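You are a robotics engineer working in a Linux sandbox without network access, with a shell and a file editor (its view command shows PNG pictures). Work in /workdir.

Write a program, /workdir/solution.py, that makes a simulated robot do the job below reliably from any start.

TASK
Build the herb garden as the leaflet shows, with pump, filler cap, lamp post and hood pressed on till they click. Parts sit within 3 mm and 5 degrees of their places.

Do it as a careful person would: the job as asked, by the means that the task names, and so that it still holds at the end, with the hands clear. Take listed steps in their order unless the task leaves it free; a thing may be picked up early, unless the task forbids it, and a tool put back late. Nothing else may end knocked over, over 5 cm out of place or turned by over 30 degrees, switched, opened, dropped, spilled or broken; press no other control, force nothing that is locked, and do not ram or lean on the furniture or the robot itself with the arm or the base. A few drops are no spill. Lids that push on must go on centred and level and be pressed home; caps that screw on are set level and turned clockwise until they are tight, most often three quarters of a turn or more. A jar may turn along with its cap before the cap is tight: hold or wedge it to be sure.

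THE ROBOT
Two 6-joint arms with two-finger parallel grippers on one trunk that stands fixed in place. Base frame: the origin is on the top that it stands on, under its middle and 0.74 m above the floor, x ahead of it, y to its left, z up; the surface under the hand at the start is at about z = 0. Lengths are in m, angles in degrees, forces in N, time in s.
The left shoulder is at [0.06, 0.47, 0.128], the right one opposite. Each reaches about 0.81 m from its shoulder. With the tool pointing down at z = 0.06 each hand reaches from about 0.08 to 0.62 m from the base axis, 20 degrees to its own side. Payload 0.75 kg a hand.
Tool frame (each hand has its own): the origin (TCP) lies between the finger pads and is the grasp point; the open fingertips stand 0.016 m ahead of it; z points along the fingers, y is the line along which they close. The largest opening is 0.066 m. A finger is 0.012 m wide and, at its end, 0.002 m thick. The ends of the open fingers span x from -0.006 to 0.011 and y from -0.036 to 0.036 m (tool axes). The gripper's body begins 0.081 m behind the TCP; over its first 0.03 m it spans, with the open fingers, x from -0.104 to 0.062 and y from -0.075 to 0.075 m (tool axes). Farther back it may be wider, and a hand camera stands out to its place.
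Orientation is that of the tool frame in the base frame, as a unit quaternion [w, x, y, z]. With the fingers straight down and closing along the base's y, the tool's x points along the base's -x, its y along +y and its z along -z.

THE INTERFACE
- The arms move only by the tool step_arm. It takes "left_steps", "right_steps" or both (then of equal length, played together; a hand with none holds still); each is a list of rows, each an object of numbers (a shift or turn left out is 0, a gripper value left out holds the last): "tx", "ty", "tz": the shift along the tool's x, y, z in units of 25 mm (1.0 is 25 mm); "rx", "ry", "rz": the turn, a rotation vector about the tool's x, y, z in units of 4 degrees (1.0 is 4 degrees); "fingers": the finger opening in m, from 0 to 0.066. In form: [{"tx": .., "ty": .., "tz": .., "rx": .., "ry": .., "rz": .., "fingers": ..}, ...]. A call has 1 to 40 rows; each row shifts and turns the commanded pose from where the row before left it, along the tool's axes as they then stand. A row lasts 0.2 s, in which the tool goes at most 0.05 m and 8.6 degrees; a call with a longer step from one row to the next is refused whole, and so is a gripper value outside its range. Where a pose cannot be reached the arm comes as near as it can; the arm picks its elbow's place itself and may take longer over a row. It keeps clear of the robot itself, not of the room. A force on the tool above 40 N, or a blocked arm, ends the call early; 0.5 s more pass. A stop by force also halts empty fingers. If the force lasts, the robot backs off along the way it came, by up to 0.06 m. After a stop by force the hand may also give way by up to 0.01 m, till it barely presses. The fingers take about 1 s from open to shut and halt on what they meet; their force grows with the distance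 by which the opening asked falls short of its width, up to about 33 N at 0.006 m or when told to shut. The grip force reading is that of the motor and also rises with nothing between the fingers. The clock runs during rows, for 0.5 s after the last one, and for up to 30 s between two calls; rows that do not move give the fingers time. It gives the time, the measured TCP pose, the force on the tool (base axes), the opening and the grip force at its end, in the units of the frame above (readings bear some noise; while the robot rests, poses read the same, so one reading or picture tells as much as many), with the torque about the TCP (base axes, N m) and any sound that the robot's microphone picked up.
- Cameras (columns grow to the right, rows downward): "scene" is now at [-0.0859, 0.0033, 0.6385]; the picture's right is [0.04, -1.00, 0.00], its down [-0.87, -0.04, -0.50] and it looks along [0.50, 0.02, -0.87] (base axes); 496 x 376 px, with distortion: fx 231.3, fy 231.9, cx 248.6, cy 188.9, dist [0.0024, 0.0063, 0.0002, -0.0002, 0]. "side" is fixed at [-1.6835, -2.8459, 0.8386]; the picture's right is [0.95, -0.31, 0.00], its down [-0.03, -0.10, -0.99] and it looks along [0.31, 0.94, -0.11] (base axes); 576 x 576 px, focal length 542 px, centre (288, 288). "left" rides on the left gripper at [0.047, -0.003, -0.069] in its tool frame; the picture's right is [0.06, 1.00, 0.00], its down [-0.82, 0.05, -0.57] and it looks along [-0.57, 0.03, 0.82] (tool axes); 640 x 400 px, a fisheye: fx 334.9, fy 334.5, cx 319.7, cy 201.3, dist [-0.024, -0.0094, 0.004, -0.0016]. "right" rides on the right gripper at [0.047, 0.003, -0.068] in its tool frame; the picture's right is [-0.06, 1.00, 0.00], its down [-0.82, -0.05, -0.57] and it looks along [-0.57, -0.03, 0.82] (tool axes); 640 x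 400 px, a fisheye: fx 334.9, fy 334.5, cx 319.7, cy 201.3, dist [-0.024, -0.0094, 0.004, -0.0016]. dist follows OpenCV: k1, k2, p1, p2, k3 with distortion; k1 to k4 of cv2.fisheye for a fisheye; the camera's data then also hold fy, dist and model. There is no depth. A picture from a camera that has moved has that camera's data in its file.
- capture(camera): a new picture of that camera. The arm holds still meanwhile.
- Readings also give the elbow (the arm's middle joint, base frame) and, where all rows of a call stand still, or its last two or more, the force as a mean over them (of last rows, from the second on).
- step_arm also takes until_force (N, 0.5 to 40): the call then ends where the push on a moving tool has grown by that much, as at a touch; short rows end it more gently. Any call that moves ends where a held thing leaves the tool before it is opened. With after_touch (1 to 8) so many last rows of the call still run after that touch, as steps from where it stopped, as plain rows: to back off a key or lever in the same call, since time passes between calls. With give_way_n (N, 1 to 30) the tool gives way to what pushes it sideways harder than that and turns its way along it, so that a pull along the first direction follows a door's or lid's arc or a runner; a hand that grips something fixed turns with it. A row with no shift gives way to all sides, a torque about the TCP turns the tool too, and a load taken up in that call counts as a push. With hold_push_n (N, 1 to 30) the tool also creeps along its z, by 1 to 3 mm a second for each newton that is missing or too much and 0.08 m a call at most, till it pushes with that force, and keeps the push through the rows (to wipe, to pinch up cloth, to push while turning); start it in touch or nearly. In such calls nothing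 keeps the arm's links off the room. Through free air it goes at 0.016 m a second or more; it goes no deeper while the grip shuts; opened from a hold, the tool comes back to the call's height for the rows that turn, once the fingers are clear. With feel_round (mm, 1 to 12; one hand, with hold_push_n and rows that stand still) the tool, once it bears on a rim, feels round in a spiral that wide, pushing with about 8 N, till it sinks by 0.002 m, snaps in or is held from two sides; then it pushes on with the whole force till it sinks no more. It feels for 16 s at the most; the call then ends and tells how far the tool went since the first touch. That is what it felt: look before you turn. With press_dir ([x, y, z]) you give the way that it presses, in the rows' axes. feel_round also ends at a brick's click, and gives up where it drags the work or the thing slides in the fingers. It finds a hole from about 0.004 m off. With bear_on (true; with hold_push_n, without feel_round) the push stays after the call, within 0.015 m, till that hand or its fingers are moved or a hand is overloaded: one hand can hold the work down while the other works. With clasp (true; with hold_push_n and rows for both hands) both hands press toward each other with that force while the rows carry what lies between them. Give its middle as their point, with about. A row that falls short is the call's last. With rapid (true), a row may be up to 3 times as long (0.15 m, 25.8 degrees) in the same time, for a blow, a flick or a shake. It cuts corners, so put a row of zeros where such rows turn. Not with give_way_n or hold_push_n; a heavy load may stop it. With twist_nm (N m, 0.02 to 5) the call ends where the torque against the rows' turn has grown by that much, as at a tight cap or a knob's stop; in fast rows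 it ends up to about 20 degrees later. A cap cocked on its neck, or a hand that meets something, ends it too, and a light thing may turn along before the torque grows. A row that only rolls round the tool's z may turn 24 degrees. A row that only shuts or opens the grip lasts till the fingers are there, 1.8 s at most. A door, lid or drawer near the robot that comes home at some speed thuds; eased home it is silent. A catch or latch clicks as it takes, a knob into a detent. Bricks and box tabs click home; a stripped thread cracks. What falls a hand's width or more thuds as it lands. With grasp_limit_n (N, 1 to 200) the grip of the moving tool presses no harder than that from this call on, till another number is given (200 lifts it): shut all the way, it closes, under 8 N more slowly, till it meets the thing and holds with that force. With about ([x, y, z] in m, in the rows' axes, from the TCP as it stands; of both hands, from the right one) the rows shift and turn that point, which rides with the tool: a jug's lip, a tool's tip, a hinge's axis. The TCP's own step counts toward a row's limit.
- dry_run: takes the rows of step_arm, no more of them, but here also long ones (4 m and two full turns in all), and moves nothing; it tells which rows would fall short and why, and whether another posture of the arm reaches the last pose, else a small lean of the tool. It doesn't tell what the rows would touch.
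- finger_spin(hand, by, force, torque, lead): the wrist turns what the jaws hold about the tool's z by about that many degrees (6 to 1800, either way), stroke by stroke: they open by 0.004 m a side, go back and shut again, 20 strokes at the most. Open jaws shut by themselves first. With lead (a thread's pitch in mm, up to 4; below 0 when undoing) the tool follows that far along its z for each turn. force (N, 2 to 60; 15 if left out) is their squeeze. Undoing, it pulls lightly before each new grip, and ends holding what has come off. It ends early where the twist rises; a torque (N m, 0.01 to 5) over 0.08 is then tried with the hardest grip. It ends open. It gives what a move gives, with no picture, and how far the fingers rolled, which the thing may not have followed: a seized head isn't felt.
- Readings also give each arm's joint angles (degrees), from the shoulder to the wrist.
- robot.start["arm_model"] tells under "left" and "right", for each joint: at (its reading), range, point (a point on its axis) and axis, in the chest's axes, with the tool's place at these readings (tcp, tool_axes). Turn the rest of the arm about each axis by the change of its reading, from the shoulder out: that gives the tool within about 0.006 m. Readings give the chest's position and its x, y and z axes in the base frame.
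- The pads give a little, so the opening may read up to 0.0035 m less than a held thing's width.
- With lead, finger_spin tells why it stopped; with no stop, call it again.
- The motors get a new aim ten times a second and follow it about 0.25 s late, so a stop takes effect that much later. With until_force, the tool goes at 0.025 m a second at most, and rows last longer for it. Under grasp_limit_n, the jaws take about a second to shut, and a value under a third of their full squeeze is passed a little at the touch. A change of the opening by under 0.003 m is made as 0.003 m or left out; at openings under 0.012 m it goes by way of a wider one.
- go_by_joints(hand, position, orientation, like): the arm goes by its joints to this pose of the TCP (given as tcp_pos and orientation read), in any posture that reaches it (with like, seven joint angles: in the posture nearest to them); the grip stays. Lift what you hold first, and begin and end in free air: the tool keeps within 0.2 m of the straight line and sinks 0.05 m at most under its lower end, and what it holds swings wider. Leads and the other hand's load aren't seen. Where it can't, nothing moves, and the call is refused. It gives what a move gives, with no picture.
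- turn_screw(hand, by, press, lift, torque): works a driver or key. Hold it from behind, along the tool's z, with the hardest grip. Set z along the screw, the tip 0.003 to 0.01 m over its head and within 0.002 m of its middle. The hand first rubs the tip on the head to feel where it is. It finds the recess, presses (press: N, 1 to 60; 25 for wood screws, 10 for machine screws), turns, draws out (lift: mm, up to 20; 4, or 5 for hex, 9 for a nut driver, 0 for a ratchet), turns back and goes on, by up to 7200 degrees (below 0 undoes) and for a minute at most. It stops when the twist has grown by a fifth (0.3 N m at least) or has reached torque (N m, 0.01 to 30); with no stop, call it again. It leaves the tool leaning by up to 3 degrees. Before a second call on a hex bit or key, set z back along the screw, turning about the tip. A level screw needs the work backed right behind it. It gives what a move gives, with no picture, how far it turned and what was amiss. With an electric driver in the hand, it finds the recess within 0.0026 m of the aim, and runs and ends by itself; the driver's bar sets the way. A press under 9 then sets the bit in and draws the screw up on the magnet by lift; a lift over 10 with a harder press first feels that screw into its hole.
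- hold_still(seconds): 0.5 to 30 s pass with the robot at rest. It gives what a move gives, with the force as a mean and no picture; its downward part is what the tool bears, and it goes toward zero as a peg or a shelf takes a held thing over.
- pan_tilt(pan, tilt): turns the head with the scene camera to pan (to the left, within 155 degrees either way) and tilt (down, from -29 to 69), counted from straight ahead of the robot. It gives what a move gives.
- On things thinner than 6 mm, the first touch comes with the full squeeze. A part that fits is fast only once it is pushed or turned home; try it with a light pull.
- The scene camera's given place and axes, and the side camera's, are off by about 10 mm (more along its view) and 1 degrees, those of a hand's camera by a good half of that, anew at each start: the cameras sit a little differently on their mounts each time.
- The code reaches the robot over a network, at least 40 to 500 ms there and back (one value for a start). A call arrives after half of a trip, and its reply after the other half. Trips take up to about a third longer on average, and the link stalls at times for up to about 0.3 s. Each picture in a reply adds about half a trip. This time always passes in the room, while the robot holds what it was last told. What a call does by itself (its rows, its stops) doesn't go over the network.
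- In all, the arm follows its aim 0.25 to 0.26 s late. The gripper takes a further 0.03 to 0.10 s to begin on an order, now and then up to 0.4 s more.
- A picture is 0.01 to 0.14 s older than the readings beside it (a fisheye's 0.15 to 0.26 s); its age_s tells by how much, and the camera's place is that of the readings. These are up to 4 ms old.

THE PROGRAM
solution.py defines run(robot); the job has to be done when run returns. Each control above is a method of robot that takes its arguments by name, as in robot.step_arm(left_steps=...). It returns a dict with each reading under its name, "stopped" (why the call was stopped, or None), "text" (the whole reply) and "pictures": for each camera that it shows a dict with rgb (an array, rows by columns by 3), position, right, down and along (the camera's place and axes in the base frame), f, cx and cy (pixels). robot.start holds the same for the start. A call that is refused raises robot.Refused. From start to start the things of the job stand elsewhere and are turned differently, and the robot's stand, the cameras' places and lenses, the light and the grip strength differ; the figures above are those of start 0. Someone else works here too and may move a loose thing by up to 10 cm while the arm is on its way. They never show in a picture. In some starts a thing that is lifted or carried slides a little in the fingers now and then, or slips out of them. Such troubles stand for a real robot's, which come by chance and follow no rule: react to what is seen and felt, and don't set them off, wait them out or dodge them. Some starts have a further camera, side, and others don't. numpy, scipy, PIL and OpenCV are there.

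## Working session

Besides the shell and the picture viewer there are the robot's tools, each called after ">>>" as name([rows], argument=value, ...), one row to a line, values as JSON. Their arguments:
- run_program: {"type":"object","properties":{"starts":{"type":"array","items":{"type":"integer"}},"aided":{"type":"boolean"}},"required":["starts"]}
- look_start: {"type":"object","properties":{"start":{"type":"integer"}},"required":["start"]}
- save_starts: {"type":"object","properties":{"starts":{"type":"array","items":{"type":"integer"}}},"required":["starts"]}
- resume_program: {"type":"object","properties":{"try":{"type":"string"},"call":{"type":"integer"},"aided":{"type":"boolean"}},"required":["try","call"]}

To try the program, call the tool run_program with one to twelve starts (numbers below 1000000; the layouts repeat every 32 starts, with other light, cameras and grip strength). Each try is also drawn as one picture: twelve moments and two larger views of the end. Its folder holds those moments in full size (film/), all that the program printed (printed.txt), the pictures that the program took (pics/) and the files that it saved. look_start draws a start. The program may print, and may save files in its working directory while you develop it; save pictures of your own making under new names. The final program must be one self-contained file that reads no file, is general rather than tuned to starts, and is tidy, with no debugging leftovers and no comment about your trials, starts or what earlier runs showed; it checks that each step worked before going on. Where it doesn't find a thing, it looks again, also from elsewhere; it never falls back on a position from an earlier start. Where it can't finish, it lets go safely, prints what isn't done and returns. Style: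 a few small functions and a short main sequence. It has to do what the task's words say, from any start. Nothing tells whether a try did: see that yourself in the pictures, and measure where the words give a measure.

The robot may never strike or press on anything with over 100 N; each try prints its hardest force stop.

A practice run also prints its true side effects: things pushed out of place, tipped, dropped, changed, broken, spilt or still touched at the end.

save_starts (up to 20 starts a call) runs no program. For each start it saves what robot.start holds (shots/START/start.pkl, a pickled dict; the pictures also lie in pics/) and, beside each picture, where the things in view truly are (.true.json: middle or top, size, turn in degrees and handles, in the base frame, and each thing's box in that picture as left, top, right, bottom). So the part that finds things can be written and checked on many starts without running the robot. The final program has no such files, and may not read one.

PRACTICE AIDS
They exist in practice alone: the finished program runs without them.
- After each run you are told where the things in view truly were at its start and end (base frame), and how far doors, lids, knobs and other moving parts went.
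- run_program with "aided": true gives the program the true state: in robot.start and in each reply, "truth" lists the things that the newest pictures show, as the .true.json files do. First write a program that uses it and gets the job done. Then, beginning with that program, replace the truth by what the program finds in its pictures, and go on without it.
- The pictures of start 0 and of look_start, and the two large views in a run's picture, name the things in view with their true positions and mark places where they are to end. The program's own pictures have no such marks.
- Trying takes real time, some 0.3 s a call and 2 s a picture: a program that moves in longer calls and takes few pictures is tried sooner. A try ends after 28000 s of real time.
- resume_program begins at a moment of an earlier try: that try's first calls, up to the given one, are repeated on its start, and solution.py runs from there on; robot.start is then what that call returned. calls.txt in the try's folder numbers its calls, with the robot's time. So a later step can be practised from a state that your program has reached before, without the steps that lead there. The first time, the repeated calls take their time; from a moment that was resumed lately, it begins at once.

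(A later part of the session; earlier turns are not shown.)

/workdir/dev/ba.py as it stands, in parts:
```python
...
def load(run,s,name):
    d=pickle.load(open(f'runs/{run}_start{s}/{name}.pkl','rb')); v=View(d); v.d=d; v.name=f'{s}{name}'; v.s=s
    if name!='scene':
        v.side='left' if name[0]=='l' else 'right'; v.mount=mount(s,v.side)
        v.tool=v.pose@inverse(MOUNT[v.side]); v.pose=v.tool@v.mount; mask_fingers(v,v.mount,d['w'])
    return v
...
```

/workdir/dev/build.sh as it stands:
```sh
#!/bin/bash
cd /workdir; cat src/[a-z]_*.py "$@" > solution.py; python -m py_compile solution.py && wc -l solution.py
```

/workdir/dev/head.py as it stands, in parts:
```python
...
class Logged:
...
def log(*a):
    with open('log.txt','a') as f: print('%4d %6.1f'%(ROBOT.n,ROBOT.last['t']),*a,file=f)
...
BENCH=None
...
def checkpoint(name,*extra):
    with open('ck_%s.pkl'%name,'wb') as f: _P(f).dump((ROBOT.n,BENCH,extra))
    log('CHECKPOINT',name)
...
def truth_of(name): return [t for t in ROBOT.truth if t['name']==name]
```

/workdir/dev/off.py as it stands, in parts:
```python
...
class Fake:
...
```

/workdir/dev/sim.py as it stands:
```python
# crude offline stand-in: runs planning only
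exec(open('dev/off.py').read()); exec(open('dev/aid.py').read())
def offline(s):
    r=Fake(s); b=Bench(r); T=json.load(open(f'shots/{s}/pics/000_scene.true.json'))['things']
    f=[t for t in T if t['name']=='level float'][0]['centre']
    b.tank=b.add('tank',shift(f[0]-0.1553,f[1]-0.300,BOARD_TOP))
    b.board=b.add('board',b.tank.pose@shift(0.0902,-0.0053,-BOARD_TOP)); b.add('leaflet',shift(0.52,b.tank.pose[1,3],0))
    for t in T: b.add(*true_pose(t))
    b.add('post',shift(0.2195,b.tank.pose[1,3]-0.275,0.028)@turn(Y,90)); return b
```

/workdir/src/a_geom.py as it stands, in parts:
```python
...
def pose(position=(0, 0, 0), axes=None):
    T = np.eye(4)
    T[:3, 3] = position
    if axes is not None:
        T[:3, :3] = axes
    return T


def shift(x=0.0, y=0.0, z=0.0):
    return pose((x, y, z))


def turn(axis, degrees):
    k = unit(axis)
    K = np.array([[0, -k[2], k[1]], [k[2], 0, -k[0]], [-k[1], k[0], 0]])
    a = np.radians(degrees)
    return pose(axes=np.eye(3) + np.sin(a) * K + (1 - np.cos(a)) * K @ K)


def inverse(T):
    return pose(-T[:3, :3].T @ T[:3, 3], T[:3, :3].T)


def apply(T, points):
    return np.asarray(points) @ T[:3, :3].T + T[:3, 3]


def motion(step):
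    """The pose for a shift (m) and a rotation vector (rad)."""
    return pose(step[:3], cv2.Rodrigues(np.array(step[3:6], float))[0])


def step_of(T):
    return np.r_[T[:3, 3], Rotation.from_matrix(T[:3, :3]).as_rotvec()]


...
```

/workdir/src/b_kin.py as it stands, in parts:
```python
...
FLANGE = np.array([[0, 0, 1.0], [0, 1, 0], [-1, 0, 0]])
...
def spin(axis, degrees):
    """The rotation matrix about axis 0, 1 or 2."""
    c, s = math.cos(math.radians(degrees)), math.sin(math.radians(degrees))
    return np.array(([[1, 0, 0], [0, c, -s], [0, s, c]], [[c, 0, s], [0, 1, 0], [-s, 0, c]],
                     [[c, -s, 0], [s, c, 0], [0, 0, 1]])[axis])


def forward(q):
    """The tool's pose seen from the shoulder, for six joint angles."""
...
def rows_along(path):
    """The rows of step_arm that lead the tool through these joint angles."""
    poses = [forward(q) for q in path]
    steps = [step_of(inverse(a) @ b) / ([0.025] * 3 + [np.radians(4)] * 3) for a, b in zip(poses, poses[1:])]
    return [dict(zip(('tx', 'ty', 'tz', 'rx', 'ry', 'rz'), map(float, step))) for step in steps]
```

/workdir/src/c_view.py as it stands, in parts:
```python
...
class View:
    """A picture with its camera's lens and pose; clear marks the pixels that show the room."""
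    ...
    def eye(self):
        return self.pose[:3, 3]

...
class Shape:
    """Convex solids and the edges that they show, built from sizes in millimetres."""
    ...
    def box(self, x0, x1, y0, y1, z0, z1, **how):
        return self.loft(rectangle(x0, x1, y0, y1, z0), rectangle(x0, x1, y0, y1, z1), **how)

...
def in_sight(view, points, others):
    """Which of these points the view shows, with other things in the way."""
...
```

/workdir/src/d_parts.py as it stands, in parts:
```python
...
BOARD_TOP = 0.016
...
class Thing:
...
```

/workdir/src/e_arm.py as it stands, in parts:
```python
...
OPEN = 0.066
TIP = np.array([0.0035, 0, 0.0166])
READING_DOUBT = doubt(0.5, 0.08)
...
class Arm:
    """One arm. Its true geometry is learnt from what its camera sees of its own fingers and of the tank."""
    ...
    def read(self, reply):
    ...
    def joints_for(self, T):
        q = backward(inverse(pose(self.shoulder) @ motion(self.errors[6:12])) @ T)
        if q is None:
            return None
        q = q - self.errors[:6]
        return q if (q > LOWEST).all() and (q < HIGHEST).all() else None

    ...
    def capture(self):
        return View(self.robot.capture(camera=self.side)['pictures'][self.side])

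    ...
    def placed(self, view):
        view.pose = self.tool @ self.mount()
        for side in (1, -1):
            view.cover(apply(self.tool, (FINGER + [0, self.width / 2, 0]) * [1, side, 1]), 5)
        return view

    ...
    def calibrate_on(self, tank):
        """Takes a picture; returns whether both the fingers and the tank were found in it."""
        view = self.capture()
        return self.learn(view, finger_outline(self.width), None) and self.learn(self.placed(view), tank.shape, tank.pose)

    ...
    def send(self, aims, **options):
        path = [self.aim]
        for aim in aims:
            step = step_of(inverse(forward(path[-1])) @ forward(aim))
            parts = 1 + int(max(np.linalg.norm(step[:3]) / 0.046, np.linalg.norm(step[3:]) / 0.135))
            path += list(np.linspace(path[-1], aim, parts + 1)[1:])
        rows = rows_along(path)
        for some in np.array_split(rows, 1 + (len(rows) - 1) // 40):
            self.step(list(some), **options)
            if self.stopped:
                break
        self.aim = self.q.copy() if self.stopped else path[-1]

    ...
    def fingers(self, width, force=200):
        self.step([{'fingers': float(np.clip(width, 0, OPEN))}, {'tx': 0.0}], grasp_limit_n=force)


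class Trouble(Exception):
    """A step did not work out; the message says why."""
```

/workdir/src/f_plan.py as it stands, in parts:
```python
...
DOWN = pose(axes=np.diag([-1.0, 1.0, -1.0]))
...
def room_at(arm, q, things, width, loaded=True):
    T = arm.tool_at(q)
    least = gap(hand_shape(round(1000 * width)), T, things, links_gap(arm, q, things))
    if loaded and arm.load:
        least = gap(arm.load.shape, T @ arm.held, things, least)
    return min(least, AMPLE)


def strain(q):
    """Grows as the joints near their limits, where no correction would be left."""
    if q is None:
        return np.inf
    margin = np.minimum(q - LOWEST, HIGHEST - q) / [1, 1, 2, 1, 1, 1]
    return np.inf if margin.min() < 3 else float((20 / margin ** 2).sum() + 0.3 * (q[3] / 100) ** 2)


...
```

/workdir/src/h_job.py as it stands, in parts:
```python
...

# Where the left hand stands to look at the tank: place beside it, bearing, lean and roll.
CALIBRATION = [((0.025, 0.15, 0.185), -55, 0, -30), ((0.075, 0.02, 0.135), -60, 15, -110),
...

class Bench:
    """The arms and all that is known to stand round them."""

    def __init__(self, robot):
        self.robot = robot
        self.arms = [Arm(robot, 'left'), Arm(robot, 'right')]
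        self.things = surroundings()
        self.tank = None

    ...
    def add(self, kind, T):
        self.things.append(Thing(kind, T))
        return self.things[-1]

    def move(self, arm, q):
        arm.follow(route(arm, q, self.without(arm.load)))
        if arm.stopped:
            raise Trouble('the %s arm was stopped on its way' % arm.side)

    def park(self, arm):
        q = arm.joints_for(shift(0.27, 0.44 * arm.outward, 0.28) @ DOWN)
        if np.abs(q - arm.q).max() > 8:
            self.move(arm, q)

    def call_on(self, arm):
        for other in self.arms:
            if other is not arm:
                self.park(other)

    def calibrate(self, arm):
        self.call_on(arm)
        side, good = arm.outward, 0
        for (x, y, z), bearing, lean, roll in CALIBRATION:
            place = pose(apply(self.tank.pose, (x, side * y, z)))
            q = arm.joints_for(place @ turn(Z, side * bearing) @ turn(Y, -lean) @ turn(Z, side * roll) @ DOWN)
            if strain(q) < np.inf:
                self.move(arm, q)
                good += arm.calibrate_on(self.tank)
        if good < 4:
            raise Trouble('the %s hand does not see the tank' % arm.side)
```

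```bash
cd /workdir; cat > dev/k1.py <<'E'
exec(open('/workdir/dev/off.py').read())
from scipy.optimize import least_squares
par,VV=pickle.load(open('tmp/m4.pkl','rb')); _,V5,_=pickle.load(open('tmp/m5.pkl','rb'))
D={}
for name,(qual,P,qq,mount) in VV.items():
    s=int(name[:-3]); side='left' if name[-3]=='l' else 'right'
    if qual[1]>0.62 and qual[0]>330 and np.linalg.norm((P-V5[name][1])[:3,3])<0.004:
        a=Arm(Fake(s),side); D.setdefault((s,side),[]).append((qq*a.signs,P,a,int(name[-2:])))
def torq(q):
    e=np.sin(np.radians(q[1]+11.2))*0.306; f=0.3*np.cos(np.radians(q[1]+q[2]-90)); h=forward(np.r_[0,q[1:]])[:3,2]*0.12
    return np.array([0,(e*2+f*1.2+h[0]*0.8),(f*1.2+h[0]*.8)*1.5,-h[1]*5,h[0]*5,0])
PRI=dict(off=[3]*6,shift=[.01]*3,tilt=[.01]*3,mount=[.005]*3+[.008]*3,sag=[0,2,2,1,1,0],link=[.003]*4,wtilt=[.01]*2)
def cam(a,q,x):
    off,base,mo,sag,link,wt=x[:6],x[6:12],x[12:18],x[18:24],x[24:28],x[28:30]
    t=q+off+sag*torq(q); R=spin(2,t[0])@spin(0,57*wt[0])@spin(1,t[1]); p=R@[0.0595+link[2],link[3],0.3+link[0]]; R=R@spin(0,57*wt[1])@spin(1,t[2]-90); p=p+R@[0.3+link[1],0,0]
    R=R@spin(0,t[3])@spin(1,t[4])@spin(0,t[5])@FLANGE
    return pose(a.shoulder)@motion(base)@pose(p+0.2*R[:,2],R)@a.drawn_mount@motion(mo)
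def fitarm(data,use):
    sig=np.concatenate([np.array(PRI[k],float)*(k in use) for k in PRI]); idx=np.flatnonzero(sig)
    def res(z,raw=False):
        x=np.zeros(len(sig)); x[idx]=z*sig[idx]
        r=np.array([step_of(inverse(cam(a,q,x))@P) for q,P,a,_ in data])
        return (x,r) if raw else np.r_[(r/np.array([.0007]*3+[.002]*3)).ravel(),z]
    o=least_squares(res,np.zeros(len(idx)),loss='soft_l1'); return res(o.x,True)+(o.cost,)
if __name__=='__main__':
  for use in (('off','mount'),('off','mount','shift'),('off','mount','shift','tilt'),('off','mount','shift','sag'),('off','mount','shift','link','wtilt'),('off','mount','shift','tilt','sag')):
    print(use)
    for k,data in D.items():
        x,r,c=fitarm(data,use); print('  ',k,len(data),'%.0f'%c,(r.std(0)*[1000,1000,1000,57,57,57]).round(1),'off',x[:6].round(1),'base',(x[6:12]*[1000,1000,1000,57,57,57]).round(1),'sag',x[19:23].round(1),(x[24:28]*1000).round(1) if 'link' in use else '')
E
python dev/k1.py
```

```text
('off', 'mount')
   (0, 'right') 14 86 [1.6 1.7 1.5 0.3 0.2 0.1] off [ 0.5 -0.9  0.9  0.5 -2.8  1.7] base [0. 0. 0. 0. 0. 0.] sag [0. 0. 0. 0.] 
   (0, 'left') 13 39 [1.1 1.2 0.8 0.1 0.1 0.1] off [-1.2  0.9 -1.   4.5  1.8 -0.7] base [0. 0. 0. 0. 0. 0.] sag [0. 0. 0. 0.] 
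   (4, 'right') 3 5 [0.2 0.2 0.5 0.1 0.  0.1] off [ 0.3  1.1 -0.8 -0.5  1.   2.1] base [0. 0. 0. 0. 0. 0.] sag [0. 0. 0. 0.] 
   (4, 'left') 15 37 [0.5 1.  1.1 0.1 0.1 0.1] off [ 1.5 -1.7  2.6 -5.2 -2.7 -2.1] base [0. 0. 0. 0. 0. 0.] sag [0. 0. 0. 0.] 
   (16, 'right') 15 50 [0.9 1.5 0.8 0.1 0.2 0.1] off [ 0.6  0.4 -0.8 -2.4  1.4  1.1] base [0. 0. 0. 0. 0. 0.] sag [0. 0. 0. 0.] 
   (16, 'left') 13 47 [1.1 1.7 1.  0.1 0.1 0. ] off [ 0.8  0.8 -1.2  0.4  2.9  0.5] base [0. 0. 0. 0. 0. 0.] sag [0. 0. 0. 0.] 
('off', 'mount', 'shift')
   (0, 'right') 14 39 [0.5 1.2 0.9 0.2 0.1 0.1] off [-0.5 -0.1  0.   0.6 -2.7  0.8] base [-10.8   2.   -1.1   0.    0.    0. ] sag [0. 0. 0. 0.] 
   (0, 'left') 13 33 [0.7 1.1 0.7 0.1 0.1 0.1] off [-1.   0.3 -0.4  4.5  1.7 -0.4] base [-0.4 -4.1 -3.9  0.   0.   0. ] sag [0. 0. 0. 0.] 
   (4, 'right') 3 4 [0.1 0.2 0.3 0.1 0.  0.1] off [ 0.   1.2 -0.1 -0.6  0.3  1.8] base [-3.   4.4  1.4  0.   0.   0. ] sag [0. 0. 0. 0.] 
   (4, 'left') 15 24 [0.4 0.5 0.6 0.1 0.1 0.1] off [ 1.7 -0.9  0.8 -5.2 -1.7 -2. ] base [-3.8  3.2 -1.8  0.   0.   0. ] sag [0. 0. 0. 0.] 
   (16, 'right') 15 43 [0.5 1.3 0.9 0.2 0.2 0.1] off [ 0.5 -0.1  0.4 -2.4  0.7  1. ] base [0.5 3.2 1.5 0.  0.  0. ] sag [0. 0. 0. 0.] 
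   (16, 'left') 13 19 [0.4 0.6 0.4 0.1 0.1 0.1] off [ 0.1 -0.2 -0.1  0.4  2.9 -0.1] base [ 7.9 -2.1 -3.7  0.   0.   0. ] sag [0. 0. 0. 0.] 
('off', 'mount', 'shift', 'tilt')
   (0, 'right') 14 27 [0.3 0.8 0.8 0.2 0.1 0.1] off [-0.4 -0.2  0.1  1.  -2.8  0.8] base [-9.6  0.5  0.  -0.4 -0.3 -0. ] sag [0. 0. 0. 0.] 
   (0, 'left') 13 16 [0.4 0.5 0.4 0.1 0.1 0. ] off [-1.1 -0.2 -0.2  4.   1.7 -0.6] base [ 2.9 -2.8 -3.6  0.7 -0.3 -0. ] sag [0. 0. 0. 0.] 
   (4, 'right') 3 3 [0.1 0.1 0.2 0.1 0.  0.1] off [ 0.1  1.3  0.  -0.7  0.2  2. ] base [-2.   5.   1.6  0.3 -0.1  0. ] sag [0. 0. 0. 0.] 
   (4, 'left') 15 23 [0.3 0.5 0.6 0.1 0.1 0.1] off [ 1.6 -1.   0.8 -5.3 -1.7 -2. ] base [-3.9  3.4 -1.8  0.2  0.   0.1] sag [0. 0. 0. 0.] 
   (16, 'right') 15 30 [0.4 0.9 0.9 0.2 0.1 0.1] off [ 0.5 -0.4  0.1 -2.2  0.8  0.9] base [ 0.5  2.1  0.8 -0.6  0.1  0. ] sag [0. 0. 0. 0.] 
   (16, 'left') 13 16 [0.3 0.5 0.5 0.1 0.1 0. ] off [ 0.1 -0.4 -0.1  0.2  2.8 -0.1] base [ 8.3 -1.5 -3.4  0.3 -0.   0. ] sag [0. 0. 0. 0.] 
('off', 'mount', 'shift', 'sag')
   (0, 'right') 14 37 [0.4 1.1 0.8 0.2 0.1 0.1] off [-0.5 -0.3 -0.6  0.7 -2.9  0.8] base [-10.7   2.2   0.2   0.    0.    0. ] sag [0.2 1.5 0.1 0. ] 
   (0, 'left') 13 31 [0.6 1.  0.7 0.1 0.1 0.1] off [-1.1  0.   0.8  4.5  2.  -0.5] base [ 0.4 -4.2 -6.8  0.   0.   0. ] sag [ 0.3 -2.6 -0.1  0.7] 
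   (4, 'right') 3 4 [0.1 0.1 0.3 0.1 0.  0.1] off [ 0.   1.6 -0.1 -0.6  0.3  1.8] base [-3.6  4.5  2.   0.   0.   0. ] sag [-0.4 -0.2  0.   0. ] 
   (4, 'left') 15 23 [0.3 0.5 0.6 0.1 0.1 0.1] off [ 1.7 -1.2  0.7 -5.2 -1.8 -2. ] base [-3.6  2.9 -1.5  0.   0.   0. ] sag [ 0.4  0.6 -0.  -0.2] 
   (16, 'right') 15 39 [0.4 1.3 0.9 0.2 0.1 0.1] off [ 0.5 -0.4  0.4 -2.4  0.6  1. ] base [0.8 3.5 2.5 0.  0.  0. ] sag [0.4 0.3 0.2 0.5] 
   (16, 'left') 13 18 [0.4 0.6 0.3 0.1 0.1 0.1] off [ 0.1 -0.3  0.6  0.4  2.9 -0.1] base [ 8.1 -2.1 -4.1  0.   0.   0. ] sag [ 0.1 -1.5 -0.   0.6] 
('off', 'mount', 'shift', 'link', 'wtilt')
   (0, 'right') 14 32 [0.3 0.7 1.  0.2 0.1 0.1] off [-0.4  0.3 -0.4  1.  -2.7  0.8] base [-8.8  2.4 -1.1  0.   0.   0. ] sag [0. 0. 0. 0.] [ 0.3 -3.7  0.2 -0.7]
   (0, 'left') 13 24 [0.4 0.5 0.8 0.1 0.1 0.1] off [-0.9  0.5 -0.3  3.9  1.4 -0.4] base [ 4.3 -5.4 -2.2  0.   0.   0. ] sag [0. 0. 0. 0.] [ 0.1 -4.2  0.2 -2. ]
   (4, 'right') 3 3 [0.1 0.1 0.3 0.1 0.  0.1] off [-0.   1.   0.  -0.6  0.4  1.8] base [-2.8  4.6  1.3  0.   0.   0. ] sag [0. 0. 0. 0.] [-0.5  1.   0.1  0.8]
   (4, 'left') 15 22 [0.3 0.5 0.5 0.1 0.1 0.1] off [ 1.7 -0.4  0.4 -5.3 -1.8 -2. ] base [-3.1  3.1 -0.5  0.   0.   0. ] sag [0. 0. 0. 0.] [ 0.4 -2.9 -0.1 -0.3]
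   (16, 'right') 15 38 [0.4 1.  1.  0.2 0.2 0.1] off [ 0.5  0.3  0.1 -2.2  0.6  0.9] base [1.9 3.7 2.7 0.  0.  0. ] sag [0. 0. 0. 0.] [ 0.3 -2.8  0.1  0.4]
   (16, 'left') 13 15 [0.3 0.4 0.3 0.1 0.1 0.1] off [ 0.3  0.1 -0.3  0.2  2.7  0.1] base [ 9.3 -2.4 -2.2  0.   0.   0. ] sag [0. 0. 0. 0.] [-0.  -2.2  0.  -2.1]
('off', 'mount', 'shift', 'tilt', 'sag')
   (0, 'right') 14 27 [0.3 0.8 0.8 0.2 0.1 0.1] off [-0.5 -0.1 -0.2  1.  -2.9  0.7] base [-9.7  0.4  0.5 -0.4 -0.3 -0. ] sag [-0.1  0.6  0.1 -0.1] 
   (0, 'left') 13 16 [0.3 0.5 0.4 0.1 0.1 0. ] off [-1.1 -0.2  0.3  4.   1.9 -0.6] base [ 2.9 -2.8 -5.   0.7 -0.3 -0. ] sag [ 0.  -1.3 -0.2  0.3] 
   (4, 'right') 3 3 [0.1 0.1 0.2 0.1 0.  0.1] off [ 0.2  1.7 -0.1 -0.8  0.2  2. ] base [-2.5  5.2  2.4  0.3 -0.1  0. ] sag [-0.4  0.   0.   0.2] 
   (4, 'left') 15 22 [0.3 0.5 0.6 0.1 0.1 0.1] off [ 1.6 -1.2  0.8 -5.3 -1.8 -2. ] base [-3.6  3.1 -1.9  0.2  0.   0.1] sag [ 0.3  0.3 -0.1 -0.2] 
   (16, 'right') 15 30 [0.4 1.  0.9 0.2 0.1 0.1] off [ 0.5 -0.4  0.2 -2.2  0.9  0.9] base [ 0.5  2.2  0.8 -0.6  0.1  0. ] sag [ 0.  -0.3 -0.   0.1] 
   (16, 'left') 13 14 [0.3 0.4 0.4 0.1 0.1 0. ] off [ 0.1 -0.5  0.8  0.3  3.  -0.1] base [ 8.2 -1.5 -4.5  0.3  0.   0. ] sag [ 0.  -2.  -0.1  0.5] 
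```

```bash
cd /workdir; cat > dev/cov.py <<'E'
exec(open('/workdir/dev/sim.py').read())
b=offline(4); arm=b.arms[0]; d=pickle.load(open('runs/004_start4/l00.pkl','rb'))
VIEWS=[((0.025, 0.15, 0.185), -55, 0, -30), ((0.075, 0.02, 0.135), -60, 15, -110),
               ((0.025, 0, 0.125), -60, 10, 60),
               ((-0.095, 0.02, 0.185), -75, 0, 75), ((-0.055, 0.1, 0.245), -70, -10, 40),
               ((-0.09, 0.27, 0.17), -72, 10, 0), ((0.08,0.43,0.2),-103,12,0), ((0.22,0.33,0.17),-122,10,0), ((0.26,0.46,0.2),-130,0,0),
               ((0.24,0.24,0.2),110,-5,0), ((0.06,0.24,0.22),80,-8,0), ((-0.08,0.24,0.2),40,-8,0), ((-0.02,0.40,0.23),-10,-8,0), ((0.14,0.34,0.22),0,-12,0), ((0.02,0.32,0.2),-165,-10,0)]
xs=np.arange(0.02,0.72,0.04); ys=np.arange(0.58,0.0,-0.04); G=np.array([[x,y,0.03] for x in xs for y in ys]); cnt=np.zeros(len(G),int); dirs=[]
for (x,y,z),bearing,lean,roll in VIEWS:
    q=arm.joints_for(pose(apply(b.tank.pose,(x,y,z)))@turn(Z,bearing)@turn(Y,-lean)@turn(Z,roll)@DOWN)
    print(q,strain(q), q is not None and room_at(arm,q,b.things,OPEN))
    if q is None: continue
    arm.q=q; v=arm.placed(View(d)); s=in_sight(v,G,[b.tank])&(np.linalg.norm(G-v.eye,axis=1)<0.48); cnt+=s
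print('     '+' '.join('%2d'%(y*100) for y in ys))
for x,row in zip(xs[::-1],cnt.reshape(len(xs),-1)[::-1]): print('%.2f '%x+' '.join('%2d'%c for c in row))
P=np.array([t['centre'] for s in range(32) for t in json.load(open(f'shots/{s}/pics/000_scene.true.json'))['things']])
for m in (P[:,1]>0.1,P[:,1]<-0.1): print(P[m].min(0),P[m].max(0))
E
python dev/cov.py
```

```text
[-55.49   5.96  87.73   0.    86.31  29.51] 0.04174997844354214 0.03
[-58.92  23.98  72.49  -0.3   68.53 111.16] 0.05050327913479888 0.03
[-65.24  26.56  69.53   0.95  73.95 -65.42] 0.05172673840214955 0.029834171959623394
[-77.4   20.89  66.47   0.    92.64 -77.4 ] 0.07156798985674719 0.03
[-69.29  15.39  63.77   0.13 110.84 -39.25] 0.34210781288665276 0.03
[-60.51 -31.33 127.52  -2.06  74.02  11.89] 0.0672440582560551 -0.047867930113456546
[ -0.12 -13.85 108.05 -11.7   88.54 103.46] 0.05798620555614148 0.03
[-14.42  17.85  74.53  -9.53  90.66 107.72] 0.06457002318156921 0.03
[ -1.4   19.67  65.46   0.    94.86 128.6 ] 0.08826525296275167 0.03
[ -26.54   25.65   56.21   -3.45   94.5  -136.92] 0.11410721901283136 0.03
[ -38.01   -5.44   95.12   -7.07   86.57 -117.82] 0.05057436190004343 0.03
[-57.25 -19.88 113.01  -7.96  85.89 -96.75] 0.05702604147330042 0.002102701627025784
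[-20.49 -26.83 112.74  -1.48 101.95 -10.7 ] 0.10198453312794648 0.03
[-19.16   7.84  79.4   -4.03 104.08 -19.75] 0.11655998185847027 0.03
[-41.3  -21.96 114.95   8.4   81.52 122.86] 0.06196445387085199 0.013857103481365186
     57 53 49 45 41 37 33 29 25 21 17 13  9  5  1
0.70  0  0  1  1  1  3  3  4  3  4  3  2  1  1  1
0.66  0  1  1  1  2  3  4  4  6  5  3  2  3  3  1
0.62  0  0  1  1  2  3  4  4  6  5  5  4  3  2  1
0.58  0  0  1  2  3  4  3  4  5  5  3  4  2  1  1
0.54  1  2  3  4  5  5  5  7  7  5  3  3  3  1  1
0.50  1  3  4  5  6  6  7  8  8  6  5  4  4  3  3
0.46  1  3  4  5  7  7  8  8  7  7  6  6  8  5  6
0.42  3  4  6  6  7  8 10  9  8  7  9  9  7  8  8
0.38  4  5  6  5  7  9 10 10 10  7  8  8  9  8  7
0.34  3  5  5  5  8 10 11  9  9  7 10  7  7  5  5
0.30  6  7  5  7  9  9  9  8  7  7  9  2  6  8  7
0.26  6  5  5  7  8  9  9  9  8  9  9  2  5  7  7
0.22  4  3  3  7  6  7  8  9  9  9  9  1  5  7  4
0.18  3  3  3  2  3  6  5  5  7  9 10  6  4  4  3
0.14  1  0  1  1  2  3  3  4  6  7  9  7  5  4  3
0.10  0  0  1  1  2  4  4  3  5  5  6  4  2  3  2
0.06  0  0  1  2  2  3  4  3  3  3  4  3  3  3  2
0.02  1  1  1  2  2  4  4  3  2  3  3  3  4  3  2
[0.09 0.17 0.01] [0.6  0.53 0.06]
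[ 0.09 -0.37  0.03] [ 0.52 -0.16  0.04]
```

```bash
cd /workdir; python - <<'E'
s=open('dev/cov.py').read()
a=s.index('VIEWS=['); b=s.index('xs=np')
s=s[:a]+"""VIEWS=[((0.025, 0.15, 0.185), -55, 0, -30), ((0.075, 0.02, 0.135), -60, 15, -110), ((0.025, 0, 0.135), -60, 10, 60),
         ((-0.095, 0.02, 0.185), -75, 0, 75), ((-0.055, 0.1, 0.245), -70, -10, 40), ((0, 0.27, 0.17), -85, 5, 0),
         ((0.08, 0.43, 0.2), -103, 12, 0), ((0.26, 0.46, 0.2), -130, 0, 0), ((0.22, 0.33, 0.17), -122, 10, 0),
         ((0.14, 0.32, 0.22), -5, -12, 0), ((0.22, 0.38, 0.2), 35, -5, 0), ((0.26, 0.26, 0.19), 95, -5, 0),
         ((0.06, 0.26, 0.22), 80, -8, 0), ((-0.02, 0.40, 0.23), -10, -8, 0), ((-0.07, 0.22, 0.2), 55, -5, 0),
         ((-0.06, 0.2, 0.2), 95, 5, 0), ((0.02, 0.32, 0.2), -160, 0, 0)]
"""+s[b:]
open('dev/cov.py','w').write(s)
E
python dev/cov.py
```

```text
[-55.49   5.96  87.73   0.    86.31  29.51] 0.04174997844354214 0.03
[-58.92  23.98  72.49  -0.3   68.53 111.16] 0.05050327913479888 0.03
[-65.24  26.36  67.94   0.94  75.74 -65.39] 0.0538216603458835 0.03
[-77.4   20.89  66.47   0.    92.64 -77.4 ] 0.07156798985674719 0.03
[-69.29  15.39  63.77   0.13 110.84 -39.25] 0.34210781288665276 0.03
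[-43.4  -16.63 115.71  -3.4   77.2   42.24] 0.047801620545425964 0.028910624389972085
[ -0.12 -13.85 108.05 -11.7   88.54 103.46] 0.05798620555614148 0.03
[ -1.4   19.67  65.46   0.    94.86 128.6 ] 0.08826525296275167 0.03
[-14.42  17.85  74.53  -9.53  90.66 107.72] 0.06457002318156921 0.03
[-22.3    9.51  77.15  -3.67 104.78 -17.88] 0.12718282837159295 0.03
[-10.68  15.6   71.69  -3.6   96.2  -45.96] 0.07225500464586218 0.03
[ -23.1    28.88   52.84   -4.43   95.9  -118.64] 0.11166384660912158 0.03
[ -35.18   -7.68   97.55   -7.25   86.74 -114.98] 0.050629135022339 0.03
[-20.49 -26.83 112.74  -1.48 101.95 -10.7 ] 0.10198453312794648 0.03
[ -60.17  -16.19  109.54   -4.54   84.53 -114.82] 0.05467361742654209 0.015348006116207048
[ -64.54   -7.46  100.91    1.75   91.24 -159.58] 0.7305346360443469 0.03
[-35.   -18.   111.02   0.    86.98 125.  ] 0.061990563444292685 0.03
     57 53 49 45 41 37 33 29 25 21 17 13  9  5  1
0.70  1  1  2  2  2  3  3  4  4  6  4  4  2  1  1
0.66  2  2  1  2  3  3  3  5  6  8  4  4  4  3  1
0.62  2  2  2  3  4  4  3  5  7  7  7  5  3  2  1
0.58  2  2  2  4  5  6  4  5  7  7  6  5  2  1  1
0.54  2  3  4  4  6  7  7  8  8  7  6  4  3  2  1
0.50  1  3  5  5  6  7  7  9 10  8  4  4  5  4  3
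0.46  3  4  4  6  7  8 10  9  8 10  5  6  7  5  5
0.42  4  5  6  7  8  9 11  9  8  8  8  9  8  8  8
0.38  5  5  7  6  8  8  8 10 10  9  9  8  8  9  8
0.34  5  6  6  6  7  8  8 10 12  9 12  7  7  5  5
0.30  5  8  5  6  7  7  8  9  9 10 11  3  6  8  7
0.26  4  7  6  7  8 10 10 11 10 10 10  3  5  7  6
0.22  5  5  5  7  7  8  9 10 11 10  9  3  3  6  4
0.18  4  5  5  5  6  6  6  7  9 10  8  5  3  3  2
0.14  1  2  3  3  3  3  5  6  8  7  7  6  4  3  3
0.10  1  2  3  2  3  3  5  4  6  6  7  4  2  4  2
0.06  1  0  1  2  2  4  4  4  5  5  5  3  3  3  2
0.02  0  0  1  2  3  3  4  3  5  4  3  4  3  2  2
[0.09 0.17 0.01] [0.6  0.53 0.06]
[ 0.09 -0.37  0.03] [ 0.52 -0.16  0.04]
```

```bash
cd /workdir; python - <<'E'
s=open('src/h_job.py').read()
a=s.index('# Where the left hand'); b=s.index('class Bench')
s=s[:a]+"""# Where the left hand stands to look round, seen from the tank: place, bearing, lean and roll.
LOOKOUTS = [((0.025, 0.15, 0.185), -55, 0, -30), ((0.075, 0.02, 0.135), -60, 15, -110), ((0.025, 0, 0.135), -60, 10, 60),
            ((-0.095, 0.02, 0.185), -75, 0, 75), ((-0.055, 0.1, 0.245), -70, -10, 40), ((0, 0.27, 0.17), -85, 5, 0),
            ((0.02, 0.32, 0.2), -160, 0, 0), ((0.08, 0.43, 0.2), -103, 12, 0), ((0.26, 0.46, 0.2), -130, 0, 0),
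            ((0.22, 0.33, 0.17), -122, 10, 0), ((0.14, 0.32, 0.22), -5, -12, 0), ((0.22, 0.38, 0.2), 35, -5, 0),
            ((0.26, 0.26, 0.19), 95, -5, 0), ((0.06, 0.26, 0.22), 80, -8, 0), ((-0.06, 0.19, 0.2), 85, 5, 0),
            ((-0.02, 0.40, 0.23), -10, -8, 0)]


"""+s[b:]
a=s.index('    def calibrate(self, arm)')
s=s[:a]+"""    def look_round(self, arm):
        self.call_on(arm)
        side, good = arm.outward, 0
        for (x, y, z), bearing, lean, roll in LOOKOUTS:
            place = pose(apply(self.tank.pose, (x, side * y, z)))
            q = arm.joints_for(place @ turn(Z, side * bearing) @ turn(Y, -lean) @ turn(Z, side * roll) @ DOWN)
            if strain(q) < np.inf and room_at(arm, q, self.things, OPEN) > 0.01:
                self.move(arm, q)
                good += arm.calibrate_on(self.tank)
        if good < 4:
            raise Trouble('the %s hand does not see the tank' % arm.side)
"""
open('src/h_job.py','w').write(s)
s=open('src/e_arm.py').read()
s=s.replace("        rows = rows_along(path)\n","        rows = rows_along(path) + [STILL] * 2\n").replace("{'tx': 0.0}], grasp","STILL], grasp").replace("TIP = np","STILL = {'tx': 0.0}\nTIP = np")
open('src/e_arm.py','w').write(s)
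E
cat > dev/x2.py <<'E'
def run(robot):
    global ROBOT,BENCH
    ROBOT=Logged(robot); BENCH=b=Bench(ROBOT)
    try:
        unseen=Thing('unseen',np.eye(4),Shape(500).box(0,740,-600,600,0,110,drawn='')); b.things.append(unseen)
        for arm in b.arms: b.park(arm)
        v=View(ROBOT.capture(camera='scene')['pictures']['scene'])
        f=truth_of('level float')[0]['centre']
        b.tank=b.add('tank',shift(f[0]-0.1553,f[1]-0.300,BOARD_TOP)); b.add('leaflet',shift(0.52,b.tank.pose[1,3],0))
        for arm in b.arms[::-1]:
            b.look_round(arm); log('calibrated',arm.errors*np.array([1]*6+([1000]*3+[57]*3)*2),len(arm.sightings))
        checkpoint('cal')
    except Exception:
        log(traceback.format_exc())
    log('cpu',time.process_time())
E
dev/build.sh dev/head.py dev/aid.py dev/x2.py
```

```text
1002 solution.py
```

>>> run_program(starts=[4,21,28,8], aided=true)

```text
start 4: the program ran to its end; ended at 160 s after 68 calls; force stops 0; side effects: none; picture: runs/009_start4/film.png
truly, at the start (base frame, m): level float middle [0.411, 0.299, 0.06], turned -90.0 degrees; pot deck middle [0.44, -0.001, 0.033], turned -90.0 degrees; net pot middle [0.197, 0.199, 0.042], turned 111.0 degrees; seed plug middle [0.22, 0.409, 0.045], turned 48.0 degrees; seedling dome middle [0.223, -0.211, 0.036], turned -90.0 degrees; net pot middle [0.236, 0.299, 0.042], turned -90.0 degrees; seed plug middle [0.393, 0.244, 0.045], turned -70.0 degrees; seedling dome middle [0.305, -0.211, 0.036], turned -90.0 degrees; net pot middle [0.321, 0.219, 0.042], turned -90.0 degrees; seed plug middle [0.379, 0.418, 0.045], turned 8.0 degrees; seedling dome middle [0.387, -0.211, 0.036], turned -90.0 degrees; net pot middle [0.321, 0.299, 0.042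], turned -90.0 degrees; seed plug middle [0.496, 0.415, 0.045], turned -163.0 degrees; seedling dome middle [0.469, -0.211, 0.036], turned -90.0 degrees; water pump middle [0.445, 0.248, 0.031], turned -60.0 degrees; filler cap middle [0.461, 0.325, 0.023], turned -61.0 degrees
truly, at the end (base frame, m): level float middle [0.411, 0.299, 0.06], turned -90.0 degrees; pot deck middle [0.44, -0.001, 0.033], turned -90.0 degrees; net pot middle [0.197, 0.199, 0.042], turned 111.0 degrees; seed plug middle [0.22, 0.409, 0.045], turned 48.0 degrees; seedling dome middle [0.223, -0.211, 0.036], turned -90.0 degrees; net pot middle [0.236, 0.299, 0.042], turned -90.0 degrees; seed plug middle [0.393, 0.244, 0.045], turned -70.0 degrees; seedling dome middle [0.305, -0.211, 0.036], turned -90.0 degrees; net pot middle [0.321, 0.219, 0.042], turned -90.0 degrees; seed plug middle [0.379, 0.418, 0.045], turned 8.0 degrees; seedling dome middle [0.387, -0.211, 0.036], turned -90.0 degrees; net pot middle [0.321, 0.299, 0.042], turned -90.0 degrees; seed plug middle [0.496, 0.415, 0.045], turned -163.0 degrees; seedling dome middle [0.469, -0.211, 0.036], turned -90.0 degrees; water pump middle [0.445, 0.248, 0.031], turned -60.0 degrees; filler cap middle [0.461, 0.325, 0.023], turned -61.0 degrees

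start 21: the program ran to its end; ended at 140 s after 68 calls; force stops 0; side effects: none; picture: runs/009_start21/film.png
truly, at the start (base frame, m): level float middle [0.411, 0.299, 0.06], turned -90.0 degrees; pot deck middle [0.44, -0.001, 0.033], turned -90.0 degrees; net pot middle [0.287, 0.456, 0.019], turned 2.0 degrees; seed plug middle [0.473, 0.315, 0.045], turned 9.0 degrees; seedling dome middle [0.223, -0.211, 0.036], turned -90.0 degrees; net pot middle [0.217, 0.321, 0.042], turned -104.0 degrees; seed plug middle [0.47, 0.255, 0.045], turned 174.0 degrees; seedling dome middle [0.305, -0.211, 0.036], turned -90.0 degrees; net pot middle [0.305, 0.234, 0.042], turned -2.0 degrees; seed plug middle [0.476, 0.425, 0.045], turned 16.0 degrees; seedling dome middle [0.387, -0.211, 0.036], turned -90.0 degrees; net pot middle [0.39, 0.234, 0.042], turned 145.0 degrees; seed plug middle [0.473, 0.197, 0.045], turned -175.0 degrees; seedling dome middle [0.484, -0.221, 0.036], turned 6.0 degrees; water pump middle [0.392, 0.48, 0.023], turned -8.0 degrees; filler cap middle [0.359, 0.371, 0.023], turned -143.0 degrees
truly, at the end (base frame, m): level float middle [0.411, 0.299, 0.06], turned -90.0 degrees; pot deck middle [0.44, -0.001, 0.033], turned -90.0 degrees; net pot middle [0.287, 0.456, 0.019], turned 2.0 degrees; seed plug middle [0.473, 0.315, 0.045], turned 9.0 degrees; seedling dome middle [0.223, -0.211, 0.036], turned -90.0 degrees; net pot middle [0.217, 0.321, 0.042], turned -104.0 degrees; seed plug middle [0.47, 0.255, 0.045], turned 174.0 degrees; seedling dome middle [0.305, -0.211, 0.036], turned -90.0 degrees; net pot middle [0.305, 0.234, 0.042], turned -2.0 degrees; seed plug middle [0.476, 0.425, 0.045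], turned 16.0 degrees; seedling dome middle [0.387, -0.211, 0.036], turned -90.0 degrees; net pot middle [0.39, 0.234, 0.042], turned 145.0 degrees; seed plug middle [0.473, 0.197, 0.045], turned -175.0 degrees; seedling dome middle [0.484, -0.221, 0.036], turned 6.0 degrees; water pump middle [0.392, 0.48, 0.023], turned -8.0 degrees; filler cap middle [0.359, 0.371, 0.023], turned -143.0 degrees

start 28: the program ran to its end; ended at 144 s after 68 calls; force stops 0; side effects: none; picture: runs/009_start28/film.png
truly, at the start (base frame, m): level float middle [0.411, 0.299, 0.06], turned -90.0 degrees; pot deck middle [0.44, -0.001, 0.033], turned -90.0 degrees; net pot middle [0.398, 0.209, 0.042], turned -158.0 degrees; seed plug middle [0.453, 0.463, 0.013], turned 178.0 degrees; seedling dome middle [0.169, -0.307, 0.03], turned 177.0 degrees; net pot middle [0.222, 0.518, 0.026], turned -7.0 degrees; seed plug middle [0.325, 0.367, 0.045], turned -60.0 degrees; seedling dome middle [0.283, -0.367, 0.036], turned 50.0 degrees; net pot middle [0.208, 0.286, 0.042], turned 92.0 degrees; seed plug middle [0.335, 0.316, 0.045], turned -172.0 degrees; seedling dome middle [0.299, -0.209, 0.036], turned -93.0 degrees; net pot middle [0.316, 0.212, 0.042], turned 104.0 degrees; seed plug middle [0.453, 0.27, 0.045], turned -83.0 degrees; seedling dome middle [0.469, -0.211, 0.036], turned -90.0 degrees; water pump middle [0.32, 0.452, 0.019], turned -178.0 degrees; filler cap middle [0.55, 0.339, 0.007], turned -170.0 degrees
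truly, at the end (base frame, m): level float middle [0.411, 0.299, 0.06], turned -90.0 degrees; pot deck middle [0.44, -0.001, 0.033], turned -90.0 degrees; net pot middle [0.398, 0.209, 0.042], turned -158.0 degrees; seed plug middle [0.453, 0.463, 0.013], turned 178.0 degrees; seedling dome middle [0.169, -0.307, 0.03], turned 177.0 degrees; net pot middle [0.222, 0.518, 0.026], turned -7.0 degrees; seed plug middle [0.325, 0.367, 0.045], turned -60.0 degrees; seedling dome middle [0.283, -0.367, 0.036], turned 50.0 degrees; net pot middle [0.208, 0.286, 0.042], turned 92.0 degrees; seed plug middle [0.335, 0.316, 0.045], turned -172.0 degrees; seedling dome middle [0.299, -0.209, 0.036], turned -93.0 degrees; net pot middle [0.316, 0.212, 0.042], turned 104.0 degrees; seed plug middle [0.453, 0.27, 0.045], turned -83.0 degrees; seedling dome middle [0.469, -0.211, 0.036], turned -90.0 degrees; water pump middle [0.32, 0.452, 0.019], turned -178.0 degrees; filler cap middle [0.55, 0.339, 0.007], turned -170.0 degrees

start 8: the program ran to its end; ended at 147 s after 68 calls; force stops 0; side effects: none; picture: runs/009_start8/film.png
truly, at the start (base frame, m): level float middle [0.411, 0.299, 0.06], turned -90.0 degrees; pot deck middle [0.44, -0.001, 0.033], turned -90.0 degrees; net pot middle [0.236, 0.219, 0.042], turned -90.0 degrees; seed plug middle [0.36, 0.463, 0.013], turned -178.0 degrees; seedling dome middle [0.093, -0.182, 0.026], turned 73.0 degrees; net pot middle [0.312, 0.368, 0.042], turned -87.0 degrees; seed plug middle [0.15, 0.228, 0.013], turned 74.0 degrees; seedling dome middle [0.305, -0.211, 0.036], turned -90.0 degrees; net pot middle [0.375, 0.206, 0.042], turned 108.0 degrees; seed plug middle [0.389, 0.336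, 0.045], turned -6.0 degrees; seedling dome middle [0.387, -0.211, 0.036], turned -90.0 degrees; net pot middle [0.321, 0.299, 0.042], turned -90.0 degrees; seed plug middle [0.156, 0.349, 0.013], turned -56.0 degrees; seedling dome middle [0.469, -0.211, 0.036], turned -90.0 degrees; water pump middle [0.482, 0.201, 0.031], turned 63.0 degrees; filler cap middle [0.493, 0.281, 0.023], turned -7.0 degrees
truly, at the end (base frame, m): level float middle [0.411, 0.299, 0.06], turned -90.0 degrees; pot deck middle [0.44, -0.001, 0.033], turned -90.0 degrees; net pot middle [0.236, 0.219, 0.042], turned -90.0 degrees; seed plug middle [0.36, 0.463, 0.013], turned -178.0 degrees; seedling dome middle [0.093, -0.182, 0.026], turned 73.0 degrees; net pot middle [0.312, 0.368, 0.042], turned -87.0 degrees; seed plug middle [0.15, 0.228, 0.013], turned 74.0 degrees; seedling dome middle [0.305, -0.211, 0.036], turned -90.0 degrees; net pot middle [0.375, 0.206, 0.042], turned 108.0 degrees; seed plug middle [0.389, 0.336, 0.045], turned -6.0 degrees; seedling dome middle [0.387, -0.211, 0.036], turned -90.0 degrees; net pot middle [0.321, 0.299, 0.042], turned -90.0 degrees; seed plug middle [0.156, 0.349, 0.013], turned -56.0 degrees; seedling dome middle [0.469, -0.211, 0.036], turned -90.0 degrees; water pump middle [0.482, 0.201, 0.031], turned 63.0 degrees; filler cap middle [0.493, 0.281, 0.023], turned -7.0 degrees
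```

```bash
cd /workdir; cat runs/009*/log.txt runs/01[0-2]*/log.txt 2>/dev/null | cut -c1-250; ls runs
```

```text
  35   72.5 calibrated [ 0.11 -0.2   0.22 -0.58  2.21 -2.03  7.66 -0.1   1.13 -0.29  0.03  0.    2.83  1.26  8.81 -0.14 -0.4   0.06] 28
  68  139.6 calibrated [ 0.14 -0.65  0.86 -0.33 -0.55  1.34  1.08 -0.1   3.64  0.22  0.33  0.   -0.13 -6.46  0.01 -0.24 -0.07 -0.08] 29
  68  139.6 CHECKPOINT cal
  68  139.6 cpu 11.071574136
  35   74.3 calibrated [-0.46 -0.23 -0.04  1.27 -0.5  -1.39 -2.97 -0.9   1.07 -0.24  0.11 -0.01 -1.   -3.18 -7.85  0.2   0.24 -0.02] 29
  68  143.3 calibrated [ -1.03  -0.91   0.72   3.21  -0.8   -2.23  -0.19  -3.5    0.96   0.63   0.17  -0.02 -10.66   3.16   9.09   0.2   -0.59   0.29] 27
  68  143.3 CHECKPOINT cal
  68  143.3 cpu 10.835042998
  35   82.8 calibrated [ 0.05 -0.23  0.52 -0.6   0.78  2.4   4.16  0.89  1.97 -0.26  0.    0.   -1.55  6.81  7.63 -0.64  0.54 -0.24] 28
  68  159.2 calibrated [ 1.76 -0.8   0.75 -5.35 -1.72 -1.79 -3.32  2.89  1.2   0.22  0.11  0.03  3.28 -1.4  12.2  -0.33  0.2  -0.08] 28
  68  159.2 CHECKPOINT cal
  68  159.2 cpu 11.698598025
  35   76.6 calibrated [-0.69 -0.56 -0.11  1.88  1.02 -1.46  2.29 -1.29  0.45 -0.1   0.55 -0.01  4.47 -2.73  9.25  0.04 -0.05 -0.01] 28
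  68  146.8 calibrated [ 0.51 -0.55  0.19 -1.36 -0.61  1.65 -2.17  0.48  0.88  0.19  0.29  0.01 -5.63  1.61  1.87 -0.4   0.11 -0.11] 28
  68  146.8 CHECKPOINT cal
  68  146.8 cpu 11.114154222
003_start0
004_start0
004_start16
004_start4
005_start0
005_start16
005_start4
006_start4
007_start21
007_start4
008_start21
009_start21
009_start28
009_start4
009_start8
```

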